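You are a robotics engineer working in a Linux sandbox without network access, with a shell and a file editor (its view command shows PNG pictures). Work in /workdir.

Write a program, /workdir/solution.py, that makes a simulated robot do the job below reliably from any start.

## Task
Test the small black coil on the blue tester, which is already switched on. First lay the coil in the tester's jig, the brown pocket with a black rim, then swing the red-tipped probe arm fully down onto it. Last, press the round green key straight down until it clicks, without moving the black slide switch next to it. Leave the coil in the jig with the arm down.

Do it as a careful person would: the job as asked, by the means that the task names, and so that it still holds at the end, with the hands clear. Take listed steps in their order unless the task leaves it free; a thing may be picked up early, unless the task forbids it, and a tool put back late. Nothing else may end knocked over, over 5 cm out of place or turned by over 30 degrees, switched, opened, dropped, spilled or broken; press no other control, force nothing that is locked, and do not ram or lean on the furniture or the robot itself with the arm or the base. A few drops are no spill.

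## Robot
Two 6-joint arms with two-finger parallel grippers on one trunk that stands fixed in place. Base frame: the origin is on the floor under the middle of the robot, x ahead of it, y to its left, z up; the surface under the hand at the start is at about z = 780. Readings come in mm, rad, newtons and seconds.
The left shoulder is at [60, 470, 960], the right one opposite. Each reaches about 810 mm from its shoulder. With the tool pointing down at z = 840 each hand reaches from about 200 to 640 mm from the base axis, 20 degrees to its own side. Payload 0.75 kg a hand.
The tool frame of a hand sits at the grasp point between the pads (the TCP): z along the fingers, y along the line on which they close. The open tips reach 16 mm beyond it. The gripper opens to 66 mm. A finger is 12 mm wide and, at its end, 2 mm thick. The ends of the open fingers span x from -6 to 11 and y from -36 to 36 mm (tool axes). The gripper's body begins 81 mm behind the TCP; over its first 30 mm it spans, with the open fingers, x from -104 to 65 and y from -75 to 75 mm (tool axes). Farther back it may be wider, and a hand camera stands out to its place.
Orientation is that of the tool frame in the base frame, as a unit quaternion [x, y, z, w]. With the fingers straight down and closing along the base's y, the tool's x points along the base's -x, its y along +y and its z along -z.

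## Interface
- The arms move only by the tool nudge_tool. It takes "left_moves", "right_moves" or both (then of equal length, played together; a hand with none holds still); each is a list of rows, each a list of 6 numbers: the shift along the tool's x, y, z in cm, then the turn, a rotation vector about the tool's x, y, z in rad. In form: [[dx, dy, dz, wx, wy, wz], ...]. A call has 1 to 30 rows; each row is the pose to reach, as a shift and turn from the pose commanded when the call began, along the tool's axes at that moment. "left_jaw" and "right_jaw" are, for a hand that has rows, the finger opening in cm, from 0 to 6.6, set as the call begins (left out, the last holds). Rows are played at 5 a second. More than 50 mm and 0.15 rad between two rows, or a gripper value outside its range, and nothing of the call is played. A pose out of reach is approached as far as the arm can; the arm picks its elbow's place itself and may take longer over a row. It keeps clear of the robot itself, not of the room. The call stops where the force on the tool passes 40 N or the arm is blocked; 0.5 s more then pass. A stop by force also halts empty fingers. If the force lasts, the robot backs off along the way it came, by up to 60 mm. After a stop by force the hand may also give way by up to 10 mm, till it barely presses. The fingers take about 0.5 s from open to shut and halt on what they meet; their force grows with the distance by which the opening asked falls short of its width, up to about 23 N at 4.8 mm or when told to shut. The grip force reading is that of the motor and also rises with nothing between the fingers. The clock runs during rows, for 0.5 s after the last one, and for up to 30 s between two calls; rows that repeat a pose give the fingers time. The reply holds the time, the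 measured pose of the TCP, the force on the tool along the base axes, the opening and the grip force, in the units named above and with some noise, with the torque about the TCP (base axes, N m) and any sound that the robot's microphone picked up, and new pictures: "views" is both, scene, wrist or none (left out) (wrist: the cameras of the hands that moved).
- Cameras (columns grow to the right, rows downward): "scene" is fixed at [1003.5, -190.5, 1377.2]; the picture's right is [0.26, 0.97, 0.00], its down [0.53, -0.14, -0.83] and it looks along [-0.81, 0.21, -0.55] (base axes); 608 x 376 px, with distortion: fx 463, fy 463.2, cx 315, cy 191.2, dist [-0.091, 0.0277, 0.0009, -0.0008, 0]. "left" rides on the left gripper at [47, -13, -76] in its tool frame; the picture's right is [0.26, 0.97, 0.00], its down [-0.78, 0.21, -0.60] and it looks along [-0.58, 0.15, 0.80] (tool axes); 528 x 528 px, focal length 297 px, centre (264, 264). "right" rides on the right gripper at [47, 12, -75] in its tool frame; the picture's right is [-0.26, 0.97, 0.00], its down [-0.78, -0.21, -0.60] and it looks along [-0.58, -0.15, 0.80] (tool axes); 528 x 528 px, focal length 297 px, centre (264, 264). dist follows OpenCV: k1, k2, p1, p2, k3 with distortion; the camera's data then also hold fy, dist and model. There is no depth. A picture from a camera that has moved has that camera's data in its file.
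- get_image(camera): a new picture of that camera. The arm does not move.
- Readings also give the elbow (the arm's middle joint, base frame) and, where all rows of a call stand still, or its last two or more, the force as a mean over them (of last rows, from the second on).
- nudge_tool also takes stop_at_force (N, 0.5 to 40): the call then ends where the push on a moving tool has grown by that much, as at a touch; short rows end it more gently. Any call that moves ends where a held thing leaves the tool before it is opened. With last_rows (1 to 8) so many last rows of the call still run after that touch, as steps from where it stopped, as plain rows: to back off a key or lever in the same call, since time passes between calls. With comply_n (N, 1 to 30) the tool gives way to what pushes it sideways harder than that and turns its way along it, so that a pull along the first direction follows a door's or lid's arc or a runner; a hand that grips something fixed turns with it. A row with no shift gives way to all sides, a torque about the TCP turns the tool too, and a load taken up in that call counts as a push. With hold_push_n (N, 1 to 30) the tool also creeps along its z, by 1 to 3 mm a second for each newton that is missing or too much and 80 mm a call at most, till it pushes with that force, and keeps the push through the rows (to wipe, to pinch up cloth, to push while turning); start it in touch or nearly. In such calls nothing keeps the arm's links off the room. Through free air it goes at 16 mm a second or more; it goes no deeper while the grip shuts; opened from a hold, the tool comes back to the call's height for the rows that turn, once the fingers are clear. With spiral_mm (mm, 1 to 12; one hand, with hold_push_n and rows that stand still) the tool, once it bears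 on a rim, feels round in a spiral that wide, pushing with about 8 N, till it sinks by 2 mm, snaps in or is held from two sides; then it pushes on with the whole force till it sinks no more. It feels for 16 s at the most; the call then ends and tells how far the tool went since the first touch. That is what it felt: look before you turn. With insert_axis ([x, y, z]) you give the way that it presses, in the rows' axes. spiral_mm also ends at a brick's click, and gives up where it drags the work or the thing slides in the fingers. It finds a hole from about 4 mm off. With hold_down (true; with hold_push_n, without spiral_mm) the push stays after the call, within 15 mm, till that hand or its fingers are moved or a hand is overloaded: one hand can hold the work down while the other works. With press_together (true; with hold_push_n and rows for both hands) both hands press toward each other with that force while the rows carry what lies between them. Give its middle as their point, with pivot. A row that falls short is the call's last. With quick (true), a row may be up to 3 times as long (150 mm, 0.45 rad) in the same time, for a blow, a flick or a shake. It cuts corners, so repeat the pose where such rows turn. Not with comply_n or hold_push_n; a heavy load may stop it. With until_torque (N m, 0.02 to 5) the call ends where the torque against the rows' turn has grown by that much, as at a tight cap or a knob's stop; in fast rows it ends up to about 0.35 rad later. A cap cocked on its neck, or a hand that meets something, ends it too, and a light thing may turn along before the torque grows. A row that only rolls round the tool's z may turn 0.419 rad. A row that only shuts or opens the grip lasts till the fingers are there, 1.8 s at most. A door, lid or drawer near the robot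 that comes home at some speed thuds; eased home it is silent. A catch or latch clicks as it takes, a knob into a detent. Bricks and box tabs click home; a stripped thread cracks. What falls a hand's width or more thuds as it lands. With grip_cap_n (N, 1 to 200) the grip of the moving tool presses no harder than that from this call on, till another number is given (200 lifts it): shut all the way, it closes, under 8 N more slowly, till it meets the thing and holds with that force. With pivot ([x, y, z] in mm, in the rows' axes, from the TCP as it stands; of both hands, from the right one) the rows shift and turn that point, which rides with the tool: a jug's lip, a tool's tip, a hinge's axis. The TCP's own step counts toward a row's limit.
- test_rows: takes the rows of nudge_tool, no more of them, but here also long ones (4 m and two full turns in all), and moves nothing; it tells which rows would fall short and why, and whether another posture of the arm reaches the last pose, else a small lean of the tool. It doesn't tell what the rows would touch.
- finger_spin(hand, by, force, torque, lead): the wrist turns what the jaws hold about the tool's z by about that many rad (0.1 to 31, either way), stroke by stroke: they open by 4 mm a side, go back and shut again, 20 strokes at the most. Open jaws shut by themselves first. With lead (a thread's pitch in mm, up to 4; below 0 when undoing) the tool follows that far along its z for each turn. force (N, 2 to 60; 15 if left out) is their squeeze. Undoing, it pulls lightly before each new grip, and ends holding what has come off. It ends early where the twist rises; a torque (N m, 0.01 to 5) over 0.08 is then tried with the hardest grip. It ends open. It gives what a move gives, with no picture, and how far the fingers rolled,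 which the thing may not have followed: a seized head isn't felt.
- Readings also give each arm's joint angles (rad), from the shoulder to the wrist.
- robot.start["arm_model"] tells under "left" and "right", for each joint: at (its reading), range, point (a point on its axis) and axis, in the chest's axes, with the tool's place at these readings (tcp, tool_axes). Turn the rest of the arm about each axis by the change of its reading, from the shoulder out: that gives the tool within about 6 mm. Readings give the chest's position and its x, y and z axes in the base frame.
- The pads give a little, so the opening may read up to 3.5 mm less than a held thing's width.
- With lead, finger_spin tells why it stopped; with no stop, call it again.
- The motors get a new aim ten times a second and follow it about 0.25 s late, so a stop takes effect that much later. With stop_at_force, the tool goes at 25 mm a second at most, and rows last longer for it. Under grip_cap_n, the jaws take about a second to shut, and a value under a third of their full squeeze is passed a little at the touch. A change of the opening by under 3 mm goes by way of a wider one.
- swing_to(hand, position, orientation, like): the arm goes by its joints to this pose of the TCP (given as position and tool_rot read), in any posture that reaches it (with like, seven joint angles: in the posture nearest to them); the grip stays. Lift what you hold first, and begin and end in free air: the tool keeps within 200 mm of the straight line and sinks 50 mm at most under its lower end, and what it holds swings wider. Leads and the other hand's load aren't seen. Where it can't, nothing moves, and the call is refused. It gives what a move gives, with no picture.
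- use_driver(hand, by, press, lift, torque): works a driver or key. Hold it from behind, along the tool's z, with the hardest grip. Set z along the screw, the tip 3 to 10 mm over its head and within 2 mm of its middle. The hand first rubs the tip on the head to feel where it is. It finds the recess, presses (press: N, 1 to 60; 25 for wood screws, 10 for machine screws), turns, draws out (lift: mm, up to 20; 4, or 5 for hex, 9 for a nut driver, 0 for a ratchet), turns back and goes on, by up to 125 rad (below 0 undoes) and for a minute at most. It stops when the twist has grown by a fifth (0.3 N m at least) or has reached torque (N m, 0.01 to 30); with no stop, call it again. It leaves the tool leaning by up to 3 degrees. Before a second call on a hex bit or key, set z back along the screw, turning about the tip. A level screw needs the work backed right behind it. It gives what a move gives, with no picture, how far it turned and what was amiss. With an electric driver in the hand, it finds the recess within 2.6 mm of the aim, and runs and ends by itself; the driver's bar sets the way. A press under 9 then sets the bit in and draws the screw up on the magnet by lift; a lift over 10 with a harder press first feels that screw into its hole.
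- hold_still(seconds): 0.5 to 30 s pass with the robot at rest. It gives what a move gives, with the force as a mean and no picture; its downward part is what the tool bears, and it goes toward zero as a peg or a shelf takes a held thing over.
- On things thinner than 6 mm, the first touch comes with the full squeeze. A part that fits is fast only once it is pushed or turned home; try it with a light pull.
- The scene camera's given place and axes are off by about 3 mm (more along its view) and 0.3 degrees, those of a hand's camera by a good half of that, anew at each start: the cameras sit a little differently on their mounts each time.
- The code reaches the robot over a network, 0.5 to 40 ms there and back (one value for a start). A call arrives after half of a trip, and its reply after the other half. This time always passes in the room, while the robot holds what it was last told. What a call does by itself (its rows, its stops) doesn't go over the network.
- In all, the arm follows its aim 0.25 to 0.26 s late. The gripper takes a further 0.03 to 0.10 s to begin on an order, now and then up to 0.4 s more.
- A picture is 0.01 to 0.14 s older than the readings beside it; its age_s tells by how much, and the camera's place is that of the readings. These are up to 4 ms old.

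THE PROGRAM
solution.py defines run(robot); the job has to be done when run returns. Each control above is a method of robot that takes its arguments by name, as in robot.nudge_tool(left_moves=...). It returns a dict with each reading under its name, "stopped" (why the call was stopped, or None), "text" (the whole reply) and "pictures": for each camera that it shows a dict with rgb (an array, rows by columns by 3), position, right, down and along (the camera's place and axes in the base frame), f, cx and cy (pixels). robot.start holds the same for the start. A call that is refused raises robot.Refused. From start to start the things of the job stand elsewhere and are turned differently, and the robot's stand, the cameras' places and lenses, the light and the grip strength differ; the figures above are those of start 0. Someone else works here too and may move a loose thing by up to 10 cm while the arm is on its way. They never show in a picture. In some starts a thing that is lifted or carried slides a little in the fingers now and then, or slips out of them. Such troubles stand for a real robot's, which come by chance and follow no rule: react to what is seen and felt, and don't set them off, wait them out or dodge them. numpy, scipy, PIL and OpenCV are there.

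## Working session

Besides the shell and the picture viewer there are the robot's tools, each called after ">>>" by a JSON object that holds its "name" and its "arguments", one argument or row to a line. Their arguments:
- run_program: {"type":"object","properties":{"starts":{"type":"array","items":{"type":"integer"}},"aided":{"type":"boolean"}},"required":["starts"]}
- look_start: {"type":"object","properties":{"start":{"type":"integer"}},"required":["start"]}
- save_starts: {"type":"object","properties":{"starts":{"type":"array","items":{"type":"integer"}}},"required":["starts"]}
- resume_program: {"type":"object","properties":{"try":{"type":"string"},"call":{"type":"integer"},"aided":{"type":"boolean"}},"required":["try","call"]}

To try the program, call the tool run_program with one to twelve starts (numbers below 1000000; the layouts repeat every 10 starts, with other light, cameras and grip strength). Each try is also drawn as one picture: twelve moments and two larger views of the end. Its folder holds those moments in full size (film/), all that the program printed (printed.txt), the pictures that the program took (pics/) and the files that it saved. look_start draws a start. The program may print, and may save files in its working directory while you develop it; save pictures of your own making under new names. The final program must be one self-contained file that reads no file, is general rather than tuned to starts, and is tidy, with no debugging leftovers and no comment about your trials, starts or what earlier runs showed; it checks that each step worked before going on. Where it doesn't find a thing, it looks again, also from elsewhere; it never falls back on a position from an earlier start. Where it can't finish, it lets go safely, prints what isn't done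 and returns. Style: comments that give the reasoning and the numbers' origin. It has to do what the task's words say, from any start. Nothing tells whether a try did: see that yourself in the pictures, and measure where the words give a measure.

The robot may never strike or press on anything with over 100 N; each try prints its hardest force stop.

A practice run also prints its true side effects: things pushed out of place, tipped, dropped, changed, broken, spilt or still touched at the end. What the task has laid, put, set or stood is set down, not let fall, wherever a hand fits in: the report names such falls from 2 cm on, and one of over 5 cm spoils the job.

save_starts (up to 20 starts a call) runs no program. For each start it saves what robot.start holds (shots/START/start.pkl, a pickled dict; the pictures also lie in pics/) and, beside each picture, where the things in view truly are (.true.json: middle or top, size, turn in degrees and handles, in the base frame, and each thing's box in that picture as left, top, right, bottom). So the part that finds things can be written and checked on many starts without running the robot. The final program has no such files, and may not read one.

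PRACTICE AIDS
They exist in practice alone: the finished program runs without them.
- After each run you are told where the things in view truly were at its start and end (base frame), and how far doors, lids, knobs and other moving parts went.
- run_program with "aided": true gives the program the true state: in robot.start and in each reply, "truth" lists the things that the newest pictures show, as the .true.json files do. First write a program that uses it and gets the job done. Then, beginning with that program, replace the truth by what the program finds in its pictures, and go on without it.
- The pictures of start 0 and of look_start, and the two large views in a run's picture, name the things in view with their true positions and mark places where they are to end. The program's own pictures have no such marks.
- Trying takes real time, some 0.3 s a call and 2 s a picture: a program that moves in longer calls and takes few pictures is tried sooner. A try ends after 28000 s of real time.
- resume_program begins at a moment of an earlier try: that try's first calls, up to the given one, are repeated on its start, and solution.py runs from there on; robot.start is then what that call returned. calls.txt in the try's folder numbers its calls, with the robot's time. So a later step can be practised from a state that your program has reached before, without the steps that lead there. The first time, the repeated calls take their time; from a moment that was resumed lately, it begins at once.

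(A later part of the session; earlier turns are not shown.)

```bash
cd /workdir && cat src/d_job.py; cat build.sh; cat dev/hook.py; cat dev/rp.py; cat dev/ov.py
```

```text
# ---------------------------------------------------------------------- free room

MAP = grid(WORKSPACE, 5.0, TABLE_Z)


def cell_of(points):
    cells = np.clip(np.round((points - MAP[0, 0])[..., :2] / 5), 0, np.array(MAP.shape[:2]) - 1)
    return tuple(cells.astype(int).T)


class Room:
    """What stands on the table, to judge how much room a pose leaves the hand."""

    def __init__(self, cameras, tester, coil):
        # A cell that any picture shows as bare is bare; specks of dirt do not count.
        bare = np.any([looks_bare(camera, MAP) for camera in cameras], axis=0)
        bare |= np.linalg.norm(MAP[..., :2] - coil[:2, 3], axis=-1) < 32
        clutter = cv2.morphologyEx(np.uint8(~bare), cv2.MORPH_OPEN, np.ones((3, 3))) > 0
        self.footing = 5 * cv2.distanceTransform(np.uint8(~clutter), cv2.DIST_L2, 5)
        # Toward the robot the table ends in a straight edge, and beyond it nothing stands.
        rows = (~clutter).mean(axis=1)
        off = (rows < 0.3 * rows.max()) & (np.arange(len(rows)) < rows.argmax())
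        edge = np.flatnonzero(off).max(initial=0) + 2
        clutter[:edge], self.footing[:edge] = False, 0
        local = apply(inverse(tester), MAP)
        # Heights: the tester's controls, the open cartons, and the raised probe arm.
        self.layers = [(height, 5 * cv2.distanceTransform(np.uint8(~cells), cv2.DIST_L2, 5))
                       for height, cells in ((50, within(local, CASE, 2)),
                                             (97, clutter & ~within(local, CASE, 12)),
                                             (175, within(local, (25, 75, 28, 62))))]

    def round(self, tool, opening):
        """The least level gap between the hand and anything that comes up to its height."""
        # Discs (tool x, y, z, radius) that cover fingers, rail, camera and motor housing.
        discs = np.array([(x, side * (opening / 2 + y), z, radius) for side in (-1, 1)
                          for x, y, z, radius in ((3, 1, 16, 5), (0, 8, -14, 12), (0, 15, -45, 22))]
                         + [(0, y, -81, 25) for y in (-55, 0, 55)]
                         + [(47, 0, -66, 25), (-50, 0, -81, 22), (-82, 0, -81, 22)])
        centres = apply(tool, discs[:, :3])
        i, j = cell_of(centres)
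        return min(np.where(centres[:, 2] < TABLE_Z + height + 5, gaps[i, j] - discs[:, 3], 99).min()
                   for height, gaps in self.layers)


# ------------------------------------------------------------------------- the job

# The estimate that the pictures refine: both arms' joint offsets, then the tester's
# x, y and yaw.
SLOTS = {"left": slice(0, 6), "right": slice(6, 12), "tester": slice(12, 15)}
# The offsets are of a few degrees, and vary a little with the posture.
OFFSET_SPREAD = np.array([1.0, 1.0, 1.5, 2.0, 3.0, 2.5]) * DEG
OFFSET_DRIFT = np.array([0.1, 0.1, 0.15, 0.3, 0.3, 0.3]) * DEG

# Upright, the hand's body would meet the raised probe arm. With the camera toward the
# hinge and this lean it clears it by 30 mm, and the camera looks down into the jig.
JIG_LEAN = 20 * DEG
GRIP_HEIGHT = 8.0  # of the fingertips over the coil's underside: above strip and jig rim
GRIP_OPENING = 46.0  # 11 mm a side round the block
SURVEY = [(350, -200), (330, 0), (350, 200), (480, -330), (480, 330), (260, -330), (260, 330)]

# The hand closes on the coil's sides for a `turn` of 0 or 180 degrees from the coil's
# axis to the hand's heading, and on its ends for 90 or 270.
Grip = namedtuple("Grip", "arm turn lean")


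def gripping(grip, coil):
    return fingertips_at(coil[:3, 3] + GRIP_HEIGHT * UP, yaw_of(coil) + grip.turn, grip.lean)


def nudged(pose, change):
    """A coil's pose, shifted along and turned about its own axes through its middle."""
    middle = COIL_TOP / 2 * UP
    return pose @ frame(middle + change[:3], turn(change[3:])) @ frame(-middle)


def coil_match(fit):
    return (2 * fit.share["black"] + fit.share["brass"] + fit.share["copper"]) / 4


class Job:
    def __init__(self, robot):
        self.link = Link(robot)
        self.state = np.zeros(15)
        self.cov = np.diag([*OFFSET_SPREAD, *OFFSET_SPREAD, 1, 1, 1]) ** 2
        self.arms = [Arm(self.link, side, self.state[SLOTS[side]]) for side in ("left", "right")]
        self.active = None  # the arm that has the table to itself
        self.calibrated = set()
        self.held = None  # the coil's pose in the active hand
        self.views = []

    @property
    def tester(self):
        return lying(*self.state[SLOTS["tester"]])

    # ---- looking

    def reset_tester(self, place, spread):
        slots = SLOTS["tester"]
        self.state[slots] = place
        self.cov[slots], self.cov[:, slots] = 0, 0
        self.cov[slots, slots] = np.diag([spread, spread, spread / 6 * DEG]) ** 2

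    def loosened(self, arm):
        cov, slots = self.cov.copy(), SLOTS[arm.side]
        cov[slots, slots] += np.diag(OFFSET_DRIFT ** 2)
        return cov

    def adopt(self, fit, camera):
        self.state[:], self.cov = fit.state[:15], fit.cov[:15, :15]
        camera.pose = camera.pose_with(camera.arm.offsets)

    def find_tester(self):
        camera = Camera(self.link.robot.start["pictures"]["scene"])
        place = spot_tester(camera)
        fit = fit_outline(camera, lambda s: inverse(camera.pose) @ lying(*s), tester_outline,
                          place, np.diag([10, 10, 0.1]) ** 2, 4)
        self.reset_tester(fit.state, 6.0)

    def see_tester(self, camera):
        """Refine the estimate by a hand's picture of the tester."""
        arm, tester = camera.arm, SLOTS["tester"]

        def attempt(guess):
            fit = fit_outline(camera, lambda s: inverse(camera.pose_with(s[SLOTS[arm.side]]))
                              @ lying(*s[tester]), tester_outline, self.state, self.loosened(arm),
                              12, guess)
            note('tester', camera, fit)
            return fit if fit.matched > 45 and fit.share["panel"] > 0.7 else None

        fit = attempt(self.state) if arm in self.calibrated else None
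        if fit is None:
            place = spot_tester(camera)
            if place is not None:
                place[2] = self.state[14] + wrap(place[2] - self.state[14])
                fit = attempt(np.append(self.state[:12], place))
        if fit is None:
            raise Setback("the tester is not to be seen")
        self.adopt(fit, camera)

    def fit_coil(self, camera, pose, spread, reach):
        """Fit the coil near a pose, and with it the arm's offsets."""
        slots = SLOTS[camera.arm.side]
        cov = np.pad(self.loosened(camera.arm), (0, 6))
        cov[15:, 15:] = np.diag(spread) ** 2
        fit = fit_outline(camera, lambda s: inverse(camera.pose_with(s[slots])) @ nudged(pose, s[15:]),
                          coil_outline, np.append(self.state, np.zeros(6)), cov, reach)
        return fit, nudged(pose, fit.state[15:])

    def see_coil(self, camera, near=None):
        """The coil's pose on the table by a hand's picture, or None."""
        spread = (15, 15, 0.2, 0.2 * DEG, 0.2 * DEG, 20 * DEG)
        trials = [] if near is None else [[near, near @ frame(axes=turn(90 * DEG * UP))]]
        trials += [[lying(*point[:2], yaw) for yaw in np.arange(6) * 30 * DEG]
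                   for _, point in spot_dark_blocks(camera, TABLE_Z)[:4]]
        for poses in trials:
            reach = 6 * camera.focal[0] / np.linalg.norm(poses[0][:3, 3] - camera.pose[:3, 3])
            fit, coil = max((self.fit_coil(camera, pose, spread, reach) for pose in poses),
                            key=lambda found: coil_match(found[0]))
            note('coil', camera, fit, coil)
            if coil_match(fit) > 0.55:
                self.adopt(fit, camera)
                yaw = yaw_of(coil)
                if near is not None:  # both ends look alike
                    yaw = yaw_of(near) + wrap(yaw - yaw_of(near), np.pi)
                return lying(coil[0, 3], coil[1, 3], yaw)
        return None

    def see_held(self, camera):
        """Measure how the coil sits in the fingers, since it may have slid."""
        across = np.abs(self.held[1, :3])  # the pads leave it free but along and about this axis
        spread = np.append(4 - 3 * across, (3 + 9 * across) * DEG)
        fit = fit_outline(camera, lambda s: inverse(camera.mount) @ nudged(self.held, s),
                          coil_outline, np.zeros(6), np.diag(spread) ** 2, 14)
        note('held', camera, fit, nudged(self.held, fit.state))
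        if fit.share["black"] > 0.5:
            self.held = nudged(self.held, fit.state)
        camera.hide(apply(inverse(camera.mount) @ self.held, COIL_BODY), 4)

    # ---- taking turns

    def park(self, arm):
        arm.travel(arm.overview((300, 0.8 * arm.shoulder[1])))

    def use(self, arm):
        """Give this arm the table; the first time, calibrate it over the tester."""
        if self.active is not arm:
            self.park(next(other for other in self.arms if other is not arm))
            self.active = arm
        if arm not in self.calibrated:
            arm.travel(arm.overview(apply(self.tester, (0, 0, 0))))
            arm.check_mount()
            camera = arm.look()
            self.see_tester(camera)
            self.views.append(camera)
            self.calibrated.add(arm)

    def nearest(self, point):
        return min(self.arms, key=lambda arm: np.linalg.norm(arm.shoulder[:2] - point[:2]))

    # ---- step 1: the coil

    def find_coil(self, hints):
        """Look over likely places, then over the whole table, till a hand sees the coil."""
        scene = Camera(self.link.picture("scene"))
        self.views = [scene]
        likely = [point for _, point in spot_dark_blocks(scene, TABLE_Z)
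                  if not within(apply(inverse(self.tester), point), CASE)][:3]
        for arm, point in hints + [(self.nearest(np.array(p)), p) for p in likely + SURVEY]:
            self.use(arm)
            arm.travel(arm.overview(point))
            camera = arm.look()
            coil = self.see_coil(camera)
            self.views.append(camera)
            if coil is not None:
                return coil
        raise Setback("the coil is not to be seen")

    def best_grip(self, grips, coil, room):
        """Of the grips in reach the one with most room, and that room (25 mm are plenty)."""
        options = [(None, -np.inf, -np.inf)]
        for grip in grips:
            tool = gripping(grip, coil)
            joints = grip.arm.posture(tool)
            if joints is not None and grip.arm.posture(raised(tool, 25)) is not None:
                gap = room.round(tool, GRIP_OPENING)
                options.append((grip, gap, min(gap, 25) - 20 * grip.lean - abs(joints[5])
                                - 3 * abs(np.sin(grip.turn)) + 2 * (grip.arm is self.active)))
        return max(options, key=lambda option: option[2])[:2]

    def jig_grips(self):
        placer = self.nearest(apply(self.tester, SEAT))
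        return [Grip(placer, quarter * np.pi / 2, JIG_LEAN) for quarter in (1, 3)]

    def handover(self, grip, coil, room):
        """The pose to set the coil down in so that the hand at the jig can take it."""
        best, best_merit = None, -np.inf
        start, goal = coil[:3, 3], apply(self.tester, SEAT)
        for point in grid((240, 480, -180, 180), 10, TABLE_Z).reshape(-1, 3):
            if room.footing[cell_of(point)] < 35:
                continue
            detour = np.linalg.norm(point - start) + np.linalg.norm(point - goal)
            for swing, half in product(np.arange(-3, 4) * 30 * DEG, (0, np.pi)):
                pose = lying(*point[:2], yaw_of(self.tester) + np.pi / 2 + swing + half)
                cost = 0.05 * detour + 2 * abs(swing) + abs(wrap(yaw_of(pose) - yaw_of(coil)))
                gap = min(room.round(gripping(grip, pose), GRIP_OPENING), 35)
                if gap - cost > best_merit and grip.arm.posture(raised(gripping(grip, pose), 40)) is not None:
                    taken = self.best_grip(self.jig_grips(), raised(pose, 0), room)[1]
                    if min(gap, taken) - cost > best_merit and min(gap, taken) > 15:
                        best, best_merit = pose, min(gap, taken) - cost
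        if best is None:
            raise Setback("there is no bare place for the coil that both hands reach")
        return best

    def pick(self, grip, coil):
        """Take the coil, looking again at each stage of the way down. Returns where it lay."""
        arm = grip.arm
        self.use(arm)
        arm.grip(GRIP_OPENING)
        arm.travel(arm.drawn_in(raised(gripping(grip, coil), 70)))
        for height in (22, 0, 0):
            seen = self.see_coil(arm.look(), coil)
            if seen is None or np.linalg.norm(seen[:3, 3] - coil[:3, 3]) > 20 or abs(wrap(yaw_of(seen) - yaw_of(coil))) > 20 * DEG:
                raise Setback("the coil is no longer where it was")
            coil = seen
            if arm.miss(raised(gripping(grip, coil), height)) > 2:
                arm.settle(raised(gripping(grip, coil), height))
        arm.grip(0)
        if not 17 < arm.opening < 26:
            raise Setback(f"the fingers shut to {arm.opening:.0f} mm, which is not the coil")
        self.held = inverse(arm.pose()) @ coil
        self.held[1, 3] = 0
        return coil

    def holding_at(self, coil, height=0.0):
        return raised(coil @ inverse(self.held), height)

    def release(self):
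        arm = self.active
        arm.grip(36)
        self.held = None
        arm.move(arm.drawn_in(raised(arm.pose(), 45)), step=12)

    def ferry(self, grip, coil, goal, room):
        arm = grip.arm
        coil = self.pick(grip, coil)
        way = arm.path([self.holding_at(coil), self.holding_at(goal)], 10)
        height = next((h for h in (15, 60) if min(room.round(raised(arm.forward(j), h), 24) for j in way) > 8), 110)
        arm.move(arm.drawn_in(self.holding_at(coil, height)), step=10)
        self.see_held(arm.look())
        arm.move(arm.drawn_in(self.holding_at(goal, height)), self.holding_at(goal, 12), step=20)
        self.see_held(arm.look())
        arm.move(self.holding_at(goal, -2.5), step=4)
        self.release()

    def seat(self):
        """The coil's pose in the jig, with the end foremost that the grip needs."""
        seat = self.tester @ lying(*SEAT[:2], np.pi / 2, SEAT[2])
        if self.held is not None and (seat @ inverse(self.held))[:3, 0] @ self.tester[:3, 0] < 0:
            seat = seat @ frame(axes=turn(np.pi * UP))
        return seat

    def insert(self, grip, coil):
        arm = grip.arm
        coil = self.pick(grip, coil)
        arm.move(self.holding_at(coil, 15), step=8)
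        self.see_held(arm.look())
        arm.move(arm.drawn_in(self.holding_at(coil, 68)), self.holding_at(self.seat(), 26), step=20)
        for height in (10, 10, -2):
            camera = arm.look()
            self.see_held(camera)
            self.see_tester(camera)
            goal = self.holding_at(self.seat(), height)
            if height < 0:
                arm.move(goal, step=3)
            elif arm.miss(goal) > 1.5:
                arm.settle(goal, step=6)
        camera = arm.look()
        self.see_held(camera)
        self.see_tester(camera)
        print('seated at', (inverse(self.seat()) @ arm.pose() @ self.held)[:3, 3])
        self.release()
        camera = arm.look()
        self.see_tester(camera)
        fit, pose = self.fit_coil(camera, self.seat(), (4, 4, 1, 3 * DEG, 3 * DEG, 10 * DEG), 12)
        note('jig', camera, fit, pose)

    def lay_coil(self):
        hints = []
        for _ in range(6):
            try:
                coil = self.find_coil(hints)
                hints = []
                room = Room(self.views, self.tester, coil)
                grip, gap = self.best_grip(self.jig_grips(), coil, room)
                print('jig grip', grip, gap)
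                if gap > 10:
                    self.insert(grip, coil)
                    return
                grip, gap = self.best_grip([Grip(arm, quarter * np.pi / 2, lean) for arm in self.arms
                                            for quarter in range(4) for lean in (0, 20 * DEG)], coil, room)
                goal = self.handover(grip, coil, room)
                print('ferry', grip.arm.side, grip[1:], gap, goal[:3, 3], yaw_of(goal) / DEG)
                self.ferry(grip, coil, goal, room)
                hints = [(self.jig_grips()[0].arm, goal[:3, 3])]
            except Setback as why:
                print(why)
                self.held = None
                self.active.grip(GRIP_OPENING)
        raise Setback("the coil is not in the jig")

    # ---- step 2: the probe arm

    def pinching(self, angle):
        lean = 45 * DEG * angle / PROBE_UP + 5 * DEG
        pose = fingertips_at(apply(self.tester @ probe_pose(angle), (91, 0, 0)), yaw_of(self.tester), lean)
        return pose @ frame((0, 0, 4))

    def see_probe(self, camera):
        fits = [fit_outline(camera, lambda s: inverse(camera.pose) @ self.tester @ probe_pose(s[0]) @ frame(s[1:]),
                            red_tip_outline, np.array([angle, 0, 0, 0]), np.diag([5 * DEG, .5, 1, .5]) ** 2, 12)
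                for angle in np.arange(0, 106, 7) * DEG]
        fit = max(fits, key=lambda f: f.matched)
        note('probe', camera, fit)
        return fit.state[0]

    def lower_probe(self):
        arm = self.active
        arm.travel(self.pinching(PROBE_UP) @ frame((0, 0, -70)))
        for back in (30, 0):
            camera = arm.look()
            self.see_tester(camera)
            self.see_probe(camera)
            arm.settle(self.pinching(PROBE_UP) @ frame((0, 0, -back)))
        self.see_probe(arm.look())
        arm.grip(0, cap=6)
        print('pinch', arm.opening, arm.read('grasp_force'))
        for a in (80, 50, 20):
            arm.move(*[self.pinching(b * DEG) for b in np.linspace(a + 25, a, 6)])
            print(arm.read('ft_force'), arm.opening, arm.miss(self.pinching(a * DEG)))
            self.see_probe(arm.look())
        arm.move(*[self.pinching(b * DEG) for b in [18, 15, 12, 9, 7, 6, 5, 4, 3, 2, 1, 0, -1, -2, -3]])
        print(arm.read('ft_force'), arm.opening, arm.miss(self.pinching(0)))
        self.see_probe(arm.look())
        self.release()
        camera = arm.look()
        self.see_tester(camera)
        self.see_probe(camera)

    # ---- step 3: the key

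    def press_key(self):
        def over(height):
            return fingertips_at(apply(self.tester, KEY + height * UP), yaw_of(self.tester), lean)

        for lean, arm in product((0, 10 * DEG, 20 * DEG), self.arms):
            if arm.posture(over(30)) is not None:
                break
        self.use(arm)
        arm.travel(arm.drawn_in(over(50)))
        self.see_tester(arm.look())
        arm.grip(0)
        arm.settle(over(10))
        self.see_tester(arm.look())
        arm.settle(over(4))
        for push in (2, 4, 7, 10, 14):
            text = arm.move(over(-4), step=2, push=push)
            print('push', push, (inverse(over(0)) @ arm.pose())[:3, 3], arm.read('ft_force'))
            if "click" in text:
                break
        arm.look()
        arm.move(over(25), step=8)


def run(robot):
    job = Job(robot)
    job.find_tester()
    job.lay_coil()
    job.lower_probe()
    job.press_key()
    job.park(job.active)
#!/bin/bash
cd /workdir; cat src/[a-z]_*.py > solution.py
[ "$1" = dev ] && cat dev/hook.py >> solution.py
python3 -c "import ast;ast.parse(open('solution.py').read())"


# ---- development hook
import pickle, traceback, builtins
np.set_printoptions(precision=2, suppress=True, linewidth=170)
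_LOG, _NOTES, _TXT = [], [], []
def _p(*a): _TXT.append(' '.join(str(x) for x in a))
def print(*a): _p('>>', *a)
def note(tag, camera, fit, pose=None):
    _p(f'  [{len(_LOG)}] {tag}', fit.matched, {k: round(float(v), 2) for k, v in fit.share.items() if v},
          '' if pose is None else (pose[:3, 3], turn_vector(pose[:3, :3]) / DEG), fit.state[:1] / DEG if tag == 'probe' else '')
    _NOTES.append((len(_LOG) - 1, tag, dict(pose=camera.pose, mount=getattr(camera, 'mount', None), state=fit.state, obj=pose, share=fit.share)))
_call = Link.call
def _logged(self, control, **a):
    r = _call(self, control, **a); _LOG.append((control, a, r))
    extra = [l for l in r['text'].split('\n') if not l.startswith(('t:', 'left', 'right', 'chest'))] if control != 'get_image' else []
    if extra or r['stopped']: _p(f'  [{len(_LOG)}] !!', r['stopped'], extra)
    return r
Link.call = _logged
_move = Arm.move
def _mv(self, *poses, **k):
    try: return _move(self, *poses, **k)
    finally: _p(f'  [{len(_LOG)}] t={self.link.readings["t"]} {self.side} to', apply(poses[-1], FINGERTIP).round(0), 'miss', (apply(self.pose(), FINGERTIP) - apply(poses[-1], FINGERTIP)).round(1), 'F', self.read('ft_force'), 'w', self.opening)
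Arm.move = _mv
_run = run
def run(robot):
    try: _run(robot)
    except Exception: _p(traceback.format_exc()); builtins.print('EXC', traceback.format_exc()[-300:])
    finally:
        pickle.dump(dict(start=robot.start, log=_LOG, notes=_NOTES), open('log.pkl', 'wb'))
        open('log.txt', 'w').write('\n'.join(_TXT) + '\n')
# replay helpers: exec solution, rebuild cameras from a run's log
import pickle,types,glob,time,sys
exec(open('/workdir/solution.py').read()); globals().pop('print',None)
def load(run):
    d=pickle.load(open(glob.glob(f'/workdir/runs/{run}*/log.pkl')[0],'rb')); return d
def job_at(d,i,state=None):
    """job with readings as after call i (0-based)"""
    job=Job(types.SimpleNamespace(start=d['start']))
    for c,a,r in d['log'][:i+1]: job.link.readings.update(r)
    if state is not None: job.state[:]=state[:len(job.state)]
    return job
def pic(d,i):
    p=d['log'][i][2]['pictures']; side=list(p)[0]; return side,p[side]
def cam_at(d,i,job,mount=None):
    side,p=pic(d,i)
    if side=='scene': return Camera(p)
    arm=[a for a in job.arms if a.side==side][0]
    c=HandCamera(arm,p)
    if mount is not None: c.mount=mount; c.pose=c.pose_with(arm.offsets)
    return c
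COL=dict(panel=(255,0,0),display=(255,0,255),jig=(0,255,0),key=(255,255,0),red=(0,255,255),black=(0,255,0),brass=(255,0,0),copper=(0,128,255))
def draw(rgb,cam,items,sc=2,crop=None,mask=True):
    im=cv2.resize(rgb,None,fx=sc,fy=sc,interpolation=cv2.INTER_CUBIC)
    if mask:
        m=cv2.resize(cam.open,None,fx=sc,fy=sc,interpolation=cv2.INTER_NEAREST)
        im[(m==0)&(cv2.dilate(m,np.ones((3,3)))>0)]=(0,0,255)
    allp=[]
    for pose,outline in items:
        rel=inverse(cam.pose)@pose
        for kind,pts,_ in outline(rel):
            for p in (cam.pixels(apply(rel,pts))+.5)*sc-.5:
                allp.append(p); cv2.circle(im,tuple(int(v) for v in np.round(p)),1,COL.get(kind,(255,255,255)),-1)
    if crop:
        c=np.clip(np.mean(allp,0),crop/2,np.array(im.shape[1::-1])-crop/2).astype(int); im=im[c[1]-crop//2:c[1]+crop//2,c[0]-crop//2:c[0]+crop//2]
    return im
def sheet(ims,nc,out='/workdir/dev/m.png'):
    h=max(i.shape[0] for i in ims);w=max(i.shape[1] for i in ims)
    M=np.zeros((h*((len(ims)+nc-1)//nc),w*nc,3),np.uint8)
    for k,i in enumerate(ims): M[k//nc*h:k//nc*h+i.shape[0],k%nc*w:k%nc*w+i.shape[1]]=i
    cv2.imwrite(out,M[...,::-1])
# overlay the logged fits: ov.py RUN first last [scale] [crop]
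exec(open('/workdir/dev/rp.py').read())
d=load(sys.argv[1]); a,b=int(sys.argv[2]),int(sys.argv[3]); sc=float(sys.argv[4]) if len(sys.argv)>4 else 1; crop=int(sys.argv[5]) if len(sys.argv)>5 else None
ims=[]; state=np.zeros(15)
for i,(c,args,r) in enumerate(d['log']):
    ns=[(t,n) for k,t,n in d['notes'] if k==i]
    for t,n in ns:
        if t in('tester','coil','jig'): state=n['state'][:15]
    if c!='get_image' or not a<=i+1<=b: continue
    job=job_at(d,i,state); cam=cam_at(d,i,job,ns[-1][1]['mount'] if ns else None); items=[]
    for t,n in ns:
        if t=='tester': items.append((job.tester,tester_outline))
        if t in('coil','jig'): items.append((n['obj'],coil_outline))
        if t=='held': items.append((cam.pose@inverse(cam.mount)@n['obj'],coil_outline))
        if t=='probe': items.append((job.tester@probe_pose(n['state'][0])@frame(n['state'][1:4]),red_tip_outline))
    im=draw(pic(d,i)[1]['rgb'],cam,items,sc,crop if items else None)
    if crop and not items: im=cv2.resize(im,(crop,crop))
    cv2.putText(im,str(i+1),(5,20),0,.7,(255,255,0),2); ims.append(im)
sheet(ims,min(len(ims),int(sys.argv[6]) if len(sys.argv)>6 else 3))
```

View /workdir/start0/pics/000_scene.png

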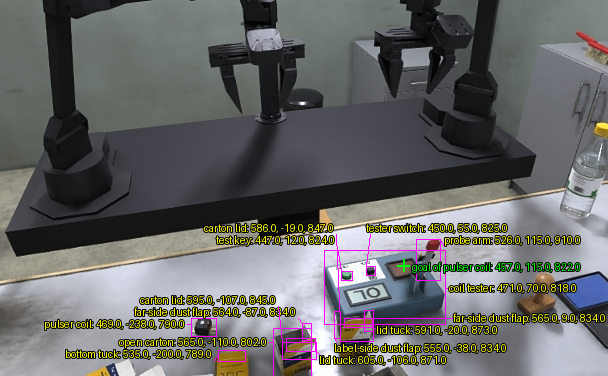

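```bash
cd /workdir && ls runs runs/006_start0 dev; cat runs/006_start0/log.txt | cut -c1-200; cat dev/slides.py
```

```text
dev:
C.pkl
R.pkl
ba_coil.py
ba_coil2.py
ba_finger.py
ba_tester.py
ba_tester2.py
common.py
err.pkl
errmodel.py
explore_base.py
fric.py
fric2.py
hook.py
kin.py
m.png
m_left.png
m_right.png
m_scene.png
mont.py
ov.py
plot.py
rp.py
slides.py
summ.py
t1.py
t2.py
t3.py
t4.py
t5.py
t6.py
t7.py
t8.py
t9.py
t_plan.py
t_plan2.py
t_start.py

runs:
002_start0
003_start6
004_start21
004_start3
005_start0
006_start0
007_start1
007_start2
007_start3
007_start4
007_start5
007_start7
007_start8
007_start9

runs/006_start0:
calls.txt
film
film.png
log.pkl
pics
printed.txt
solution.py
exec(open('dev/rp.py').read())
import os
for run in sorted(glob.glob(f'runs/{sys.argv[1]}*')):
  d=load(os.path.basename(run)); job=job_at(d,-1); out=[]; first={}
  for i,(c,a,r) in enumerate(d['log']):
    job.link.readings.update(r)
    T=[x for x in r.get('truth',[]) if x['name']=='pulser coil']
    for arm in job.arms:
        if 18.5<arm.opening<27 and arm.read('grasp_force')>8 and T and c=='nudge_tool':
            P=arm.forward(arm.joints()); rel=np.array(T[0]['centre'])-P[:3,3]; rel=P[:3,:3].T@rel
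            f=first.setdefault(arm.side,rel)
            out.append(f"{i+1}{arm.side[0]}:{(rel-f).round().astype(int).tolist()} z{T[0]['centre'][2]-790:.0f} t{T[0]['tilt']}")
        elif c=='nudge_tool' and arm.side in first: first.pop(arm.side); out.append('|')
  print(run[5:],' '.join(out).replace(', ',','))cat: runs/006_start0/log.txt: No such file or directory
```

```bash
cd /workdir && ls runs/007_start1 && cut -c1-210 runs/007_start1/log.txt
```

```text
calls.txt
film
film.png
log.pkl
log.txt
pics
printed.txt
solution.py
  [2] t=3.3 left to [300. 376. 985.] miss [-2.7 -0.1  2.4] F [11.2 -4.1  3. ] w 66.0
  [3] t=5.4 right to [362. -63. 985.] miss [-0.3  0.5  1.1] F [-13.3 -20.9  -8.3] w 66.0
  [5] tester 172 {'panel': 1.0, 'display': 1.0, 'jig': 1.0, 'key': 0.15}  
  [6] t=8.1 right to [ 280. -112.  985.] miss [ 2.7 -2.   0.3] F [10.1 15.8  3.1] w 66.0
  [7] coil 89 {'black': 1.0, 'brass': 0.93, 'copper': 1.0} (array([ 278.09, -116.2 ,  780.  ]), array([-0.01, -0.01, 37.71])) 
>> jig grip Grip(arm=<<run_path>.Arm object at 0x7f1422ad23c0>, turn=4.71238898038469, lean=0.3490658503988659) 38.0
  [8] t=10.6 right to [ 300. -376.  985.] miss [-3.2  2.1  1.2] F [12.1  5.6  2.2] w 66.0
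  [9] t=13.1 left to [378.  75. 985.] miss [-0.5  0.6 -4.7] F [-11.6  16.7  -7.2] w 66.0
  [11] tester 142 {'panel': 1.0, 'display': 1.0, 'jig': 1.0}  
  [14] t=22.5 left to [ 278. -116.  858.] miss [2.  0.6 1.4] F [-6.3 19.2  1. ] w 46.0
  [15] coil 77 {'black': 1.0, 'brass': 0.54, 'copper': 0.95} (array([ 279.63, -113.78,  780.  ]), array([-0.01, -0.05, 37.68])) 
  [16] t=24.2 left to [ 280. -114.  810.] miss [-0.3 -0.  -0.9] F [ 1.1 -4.1  4.3] w 46.0
  [17] coil 73 {'black': 0.98, 'brass': 0.54, 'copper': 0.75} (array([ 278.67, -113.13,  780.01]), array([ 0.03, -0.05, 38.26])) 
  [18] t=25.6 left to [ 279. -113.  788.] miss [ 1.6  0.9 -1.5] F [ 2.  -3.9  5.3] w 46.0
  [19] t=26.3 left to [ 279. -113.  788.] miss [ 0.7 -1.2  3.6] F [-5.5 20.7  2.8] w 46.0
  [20] t=27.0 left to [ 279. -113.  788.] miss [ 0.5 -0.6  0.9] F [ 2.1 -5.   4.8] w 46.0
  [21] coil 74 {'black': 0.87, 'brass': 0.65, 'copper': 0.85} (array([ 278.73, -111.33,  780.01]), array([-0.05,  0.02, 37.97])) 
  [23] t=30.1 left to [ 280. -113.  802.] miss [-0.9 -1.9  1.3] F [-0.7  0.3 -8.5] w 22.4
  [24] held 45 {'black': 0.97, 'brass': 0.89, 'copper': 0.8} (array([ 0.49, -0.81, 22.67]), array([-116.87,  116.23,  -18.94])) 
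  [25] t=33.4 left to [409.  62. 855.] miss [-2.2  1.9 -4. ] F [ 10.1 -17.   -4.1] w 22.4
  [26] held 37 {'black': 0.88, 'brass': 0.33, 'copper': 0.8} (array([-0.05, -0.14, 23.56]), array([-117.64,  117.26,  -20.57])) 
  [26] tester 105 {'panel': 1.0, 'display': 1.0, 'jig': 0.91, 'key': 0.75}  
  [27] t=34.7 left to [409.  64. 840.] miss [-0.6  0.8  0.1] F [ 0.8 -2.1  4.4] w 22.4
  [28] held 34 {'black': 0.83, 'brass': 0.12, 'copper': 0.8} (array([-0.73,  0.06, 24.44]), array([-116.12,  117.49,  -21.01])) 
  [28] tester 76 {'panel': 0.96, 'display': 1.0, 'jig': 0.64, 'key': 0.71}  
  [29] t=35.6 left to [410.  64. 841.] miss [ 0.3  0.9 -2.3] F [ 12.1 -16.9  -5. ] w 22.4
  [30] t=36.3 left to [410.  64. 841.] miss [-0.6  1.1 -3.1] F [ 10.4 -15.9  -4.4] w 22.4
  [31] t=37.0 left to [410.  64. 841.] miss [-0.3  2.1 -3.7] F [ 1.4 -4.3 -6.7] w 22.4
  [32] held 35 {'black': 0.8, 'brass': 0.12, 'copper': 1.2} (array([-0.86,  0.19, 24.92]), array([-115.68,  118.06,  -20.84])) 
  [32] tester 73 {'panel': 0.96, 'display': 1.0, 'jig': 0.64, 'key': 0.67}  
  [33] t=38.2 left to [410.  64. 830.] miss [-0.5  2.1 -0.1] F [ 2.3 -0.9  6.8] w 22.4
  [34] held 30 {'black': 0.81, 'brass': 0.25, 'copper': 0.75} (array([-0.13, -0.08, 16.62]), array([-111.95,  112.15,  -28.71])) 
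  [34] tester 62 {'panel': 1.0, 'display': 1.0, 'jig': 0.65, 'key': 0.5}  
>> seated at [2.44 2.5  5.91]
  [36] t=41.3 left to [408.  66. 873.] miss [-1.  -0.7 -0.6] F [ 0.5  0.2 -7.8] w 35.6
  [37] tester 120 {'panel': 1.0, 'display': 1.0, 'jig': 0.78, 'key': 0.62}  
  [37] jig 27 {'black': 0.53, 'brass': 0.12, 'copper': 0.05} (array([411.76,  65.93, 822.04]), array([-1.52,  0.42, 90.17])) 
  [38] t=43.8 left to [436.  64. 980.] miss [-1.5  0.3 -1.8] F [  8.2 -16.8  -0.9] w 35.6
  [39] tester 101 {'panel': 1.0, 'display': 1.0, 'jig': 0.92}  
  [39] probe 33 {'red': 0.73}  [103.93]
  [40] t=45.5 left to [467.  64. 955.] miss [ 0.7 -2.5  3.4] F [-8.5 12.7  0.8] w 35.6
  [41] t=46.2 left to [467.  64. 955.] miss [ 0.5  1.4 -1.2] F [ 4.2 -6.9  0. ] w 35.6
  [42] t=46.9 left to [467.  64. 955.] miss [0.5 1.9 0.1] F [-2.5  4.8 -3.3] w 35.6
  [43] tester 98 {'panel': 1.0, 'display': 1.0, 'jig': 0.9}  
  [43] probe 33 {'red': 0.73}  [104.49]
  [44] t=48.2 left to [490.  64. 935.] miss [-0.4 -1.7  1.1] F [-9.1 12.1  1.9] w 35.6
  [45] t=48.9 left to [490.  64. 935.] miss [-0.1  1.9 -2.6] F [ 10.2 -17.5  -3.1] w 35.6
  [46] t=49.6 left to [490.  64. 935.] miss [1.4 0.5 0.3] F [ 0.6 -1.3 -6.5] w 35.6
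  [47] probe 29 {'red': 0.64}  [104.77]
>> pinch 17.6 6.9
  [49] t=54.7 left to [450.  64. 937.] miss [ 2.5 -0.9  5.6] F [  7.6  -5.2 -10.9] w 18.0
>> [  7.6  -5.2 -10.9] 18.0 6.196095069191618
  [50] probe 23 {'red': 0.96}  [80.78]
  [51] t=56.6 left to [406.  64. 916.] miss [ 0.4 -0.8  0.8] F [-4.2  3.3  3.2] w 17.8
>> [-4.2  3.3  3.2] 17.8 1.1791285365997737
  [52] probe 11 {'red': 0.58}  [48.6]
  [53] t=58.5 left to [379.  64. 877.] miss [ 1.8 -1.   3.8] F [-8.  12.8 -0.8] w 18.0
>> [-8.  12.8 -0.8] 18.0 4.316999592122529
  [54] probe 24 {'red': 0.83}  [14.88]
  [55] !! None ['heard: thud']
  [55] t=62.2 left to [373.  64. 841.] miss [ 1.5 -1.   7.1] F [-11.9  16.5   6.6] w 17.8
>> [-11.9  16.5   6.6] 17.8 2.955667527331873
  [56] probe 13 {'red': 0.52}  [-1.44]
  [58] t=65.6 left to [372.  63. 887.] miss [ 0.3  0.4 -1.6] F [ 0.4  0.4 -8.4] w 35.8
  [59] tester 123 {'panel': 1.0, 'display': 1.0, 'jig': 0.58, 'key': 0.58}  
  [59] probe 30 {'red': 0.67}  [-1.84]
  [62] t=75.6 left to [300. 376. 985.] miss [-1.3 -0.4  0.9] F [11.2 -5.4 -0.2] w 35.8
  [65] t=85.4 right to [399. -39. 876.] miss [ 1.  -2.4 -4.7] F [-14.  -19.   -1.2] w 66.0
  [66] tester 115 {'panel': 0.78, 'display': 0.95, 'jig': 0.44, 'key': 0.14}  
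  [68] t=88.9 right to [400. -38. 836.] miss [0.5 2.3 5. ] F [3.5 2.6 6.1] w 0.0
  [69] t=89.6 right to [400. -38. 836.] miss [0.3 0.1 1.2] F [4.7 4.2 4.9] w 0.0
  [70] tester 76 {'panel': 0.76, 'display': 0.77, 'jig': 0.53}  
  [71] t=90.4 right to [400. -38. 830.] miss [ 1.  -0.5 -1. ] F [5.9 8.2 5.5] w 0.0
  [72] t=91.1 right to [400. -38. 830.] miss [2.1 0.8 3.7] F [ -9.5 -12.    1.4] w 0.0
  [73] t=91.8 right to [400. -38. 830.] miss [-0.2  0.3  0.2] F [16.5 20.  -1.4] w 0.0
  [74] !! None ['heard: click, click']
  [74] t=93.3 right to [400. -38. 822.] miss [-0.4  0.5  4.3] F [10.4 12.7 15.4] w 0.0
>> push 2 [-0.46 -0.39 -0.29] [10.4 12.7 15.4]
  [76] t=94.9 right to [400. -38. 852.] miss [ 4.   4.5 12.4] F [-0.6 -0.9 -9.2] w 0.0
  [79] t=104.8 right to [ 300. -376.  985.] miss [-3.  -0.8  2.5] F [12.7  4.9  1.5] w 0.0
```

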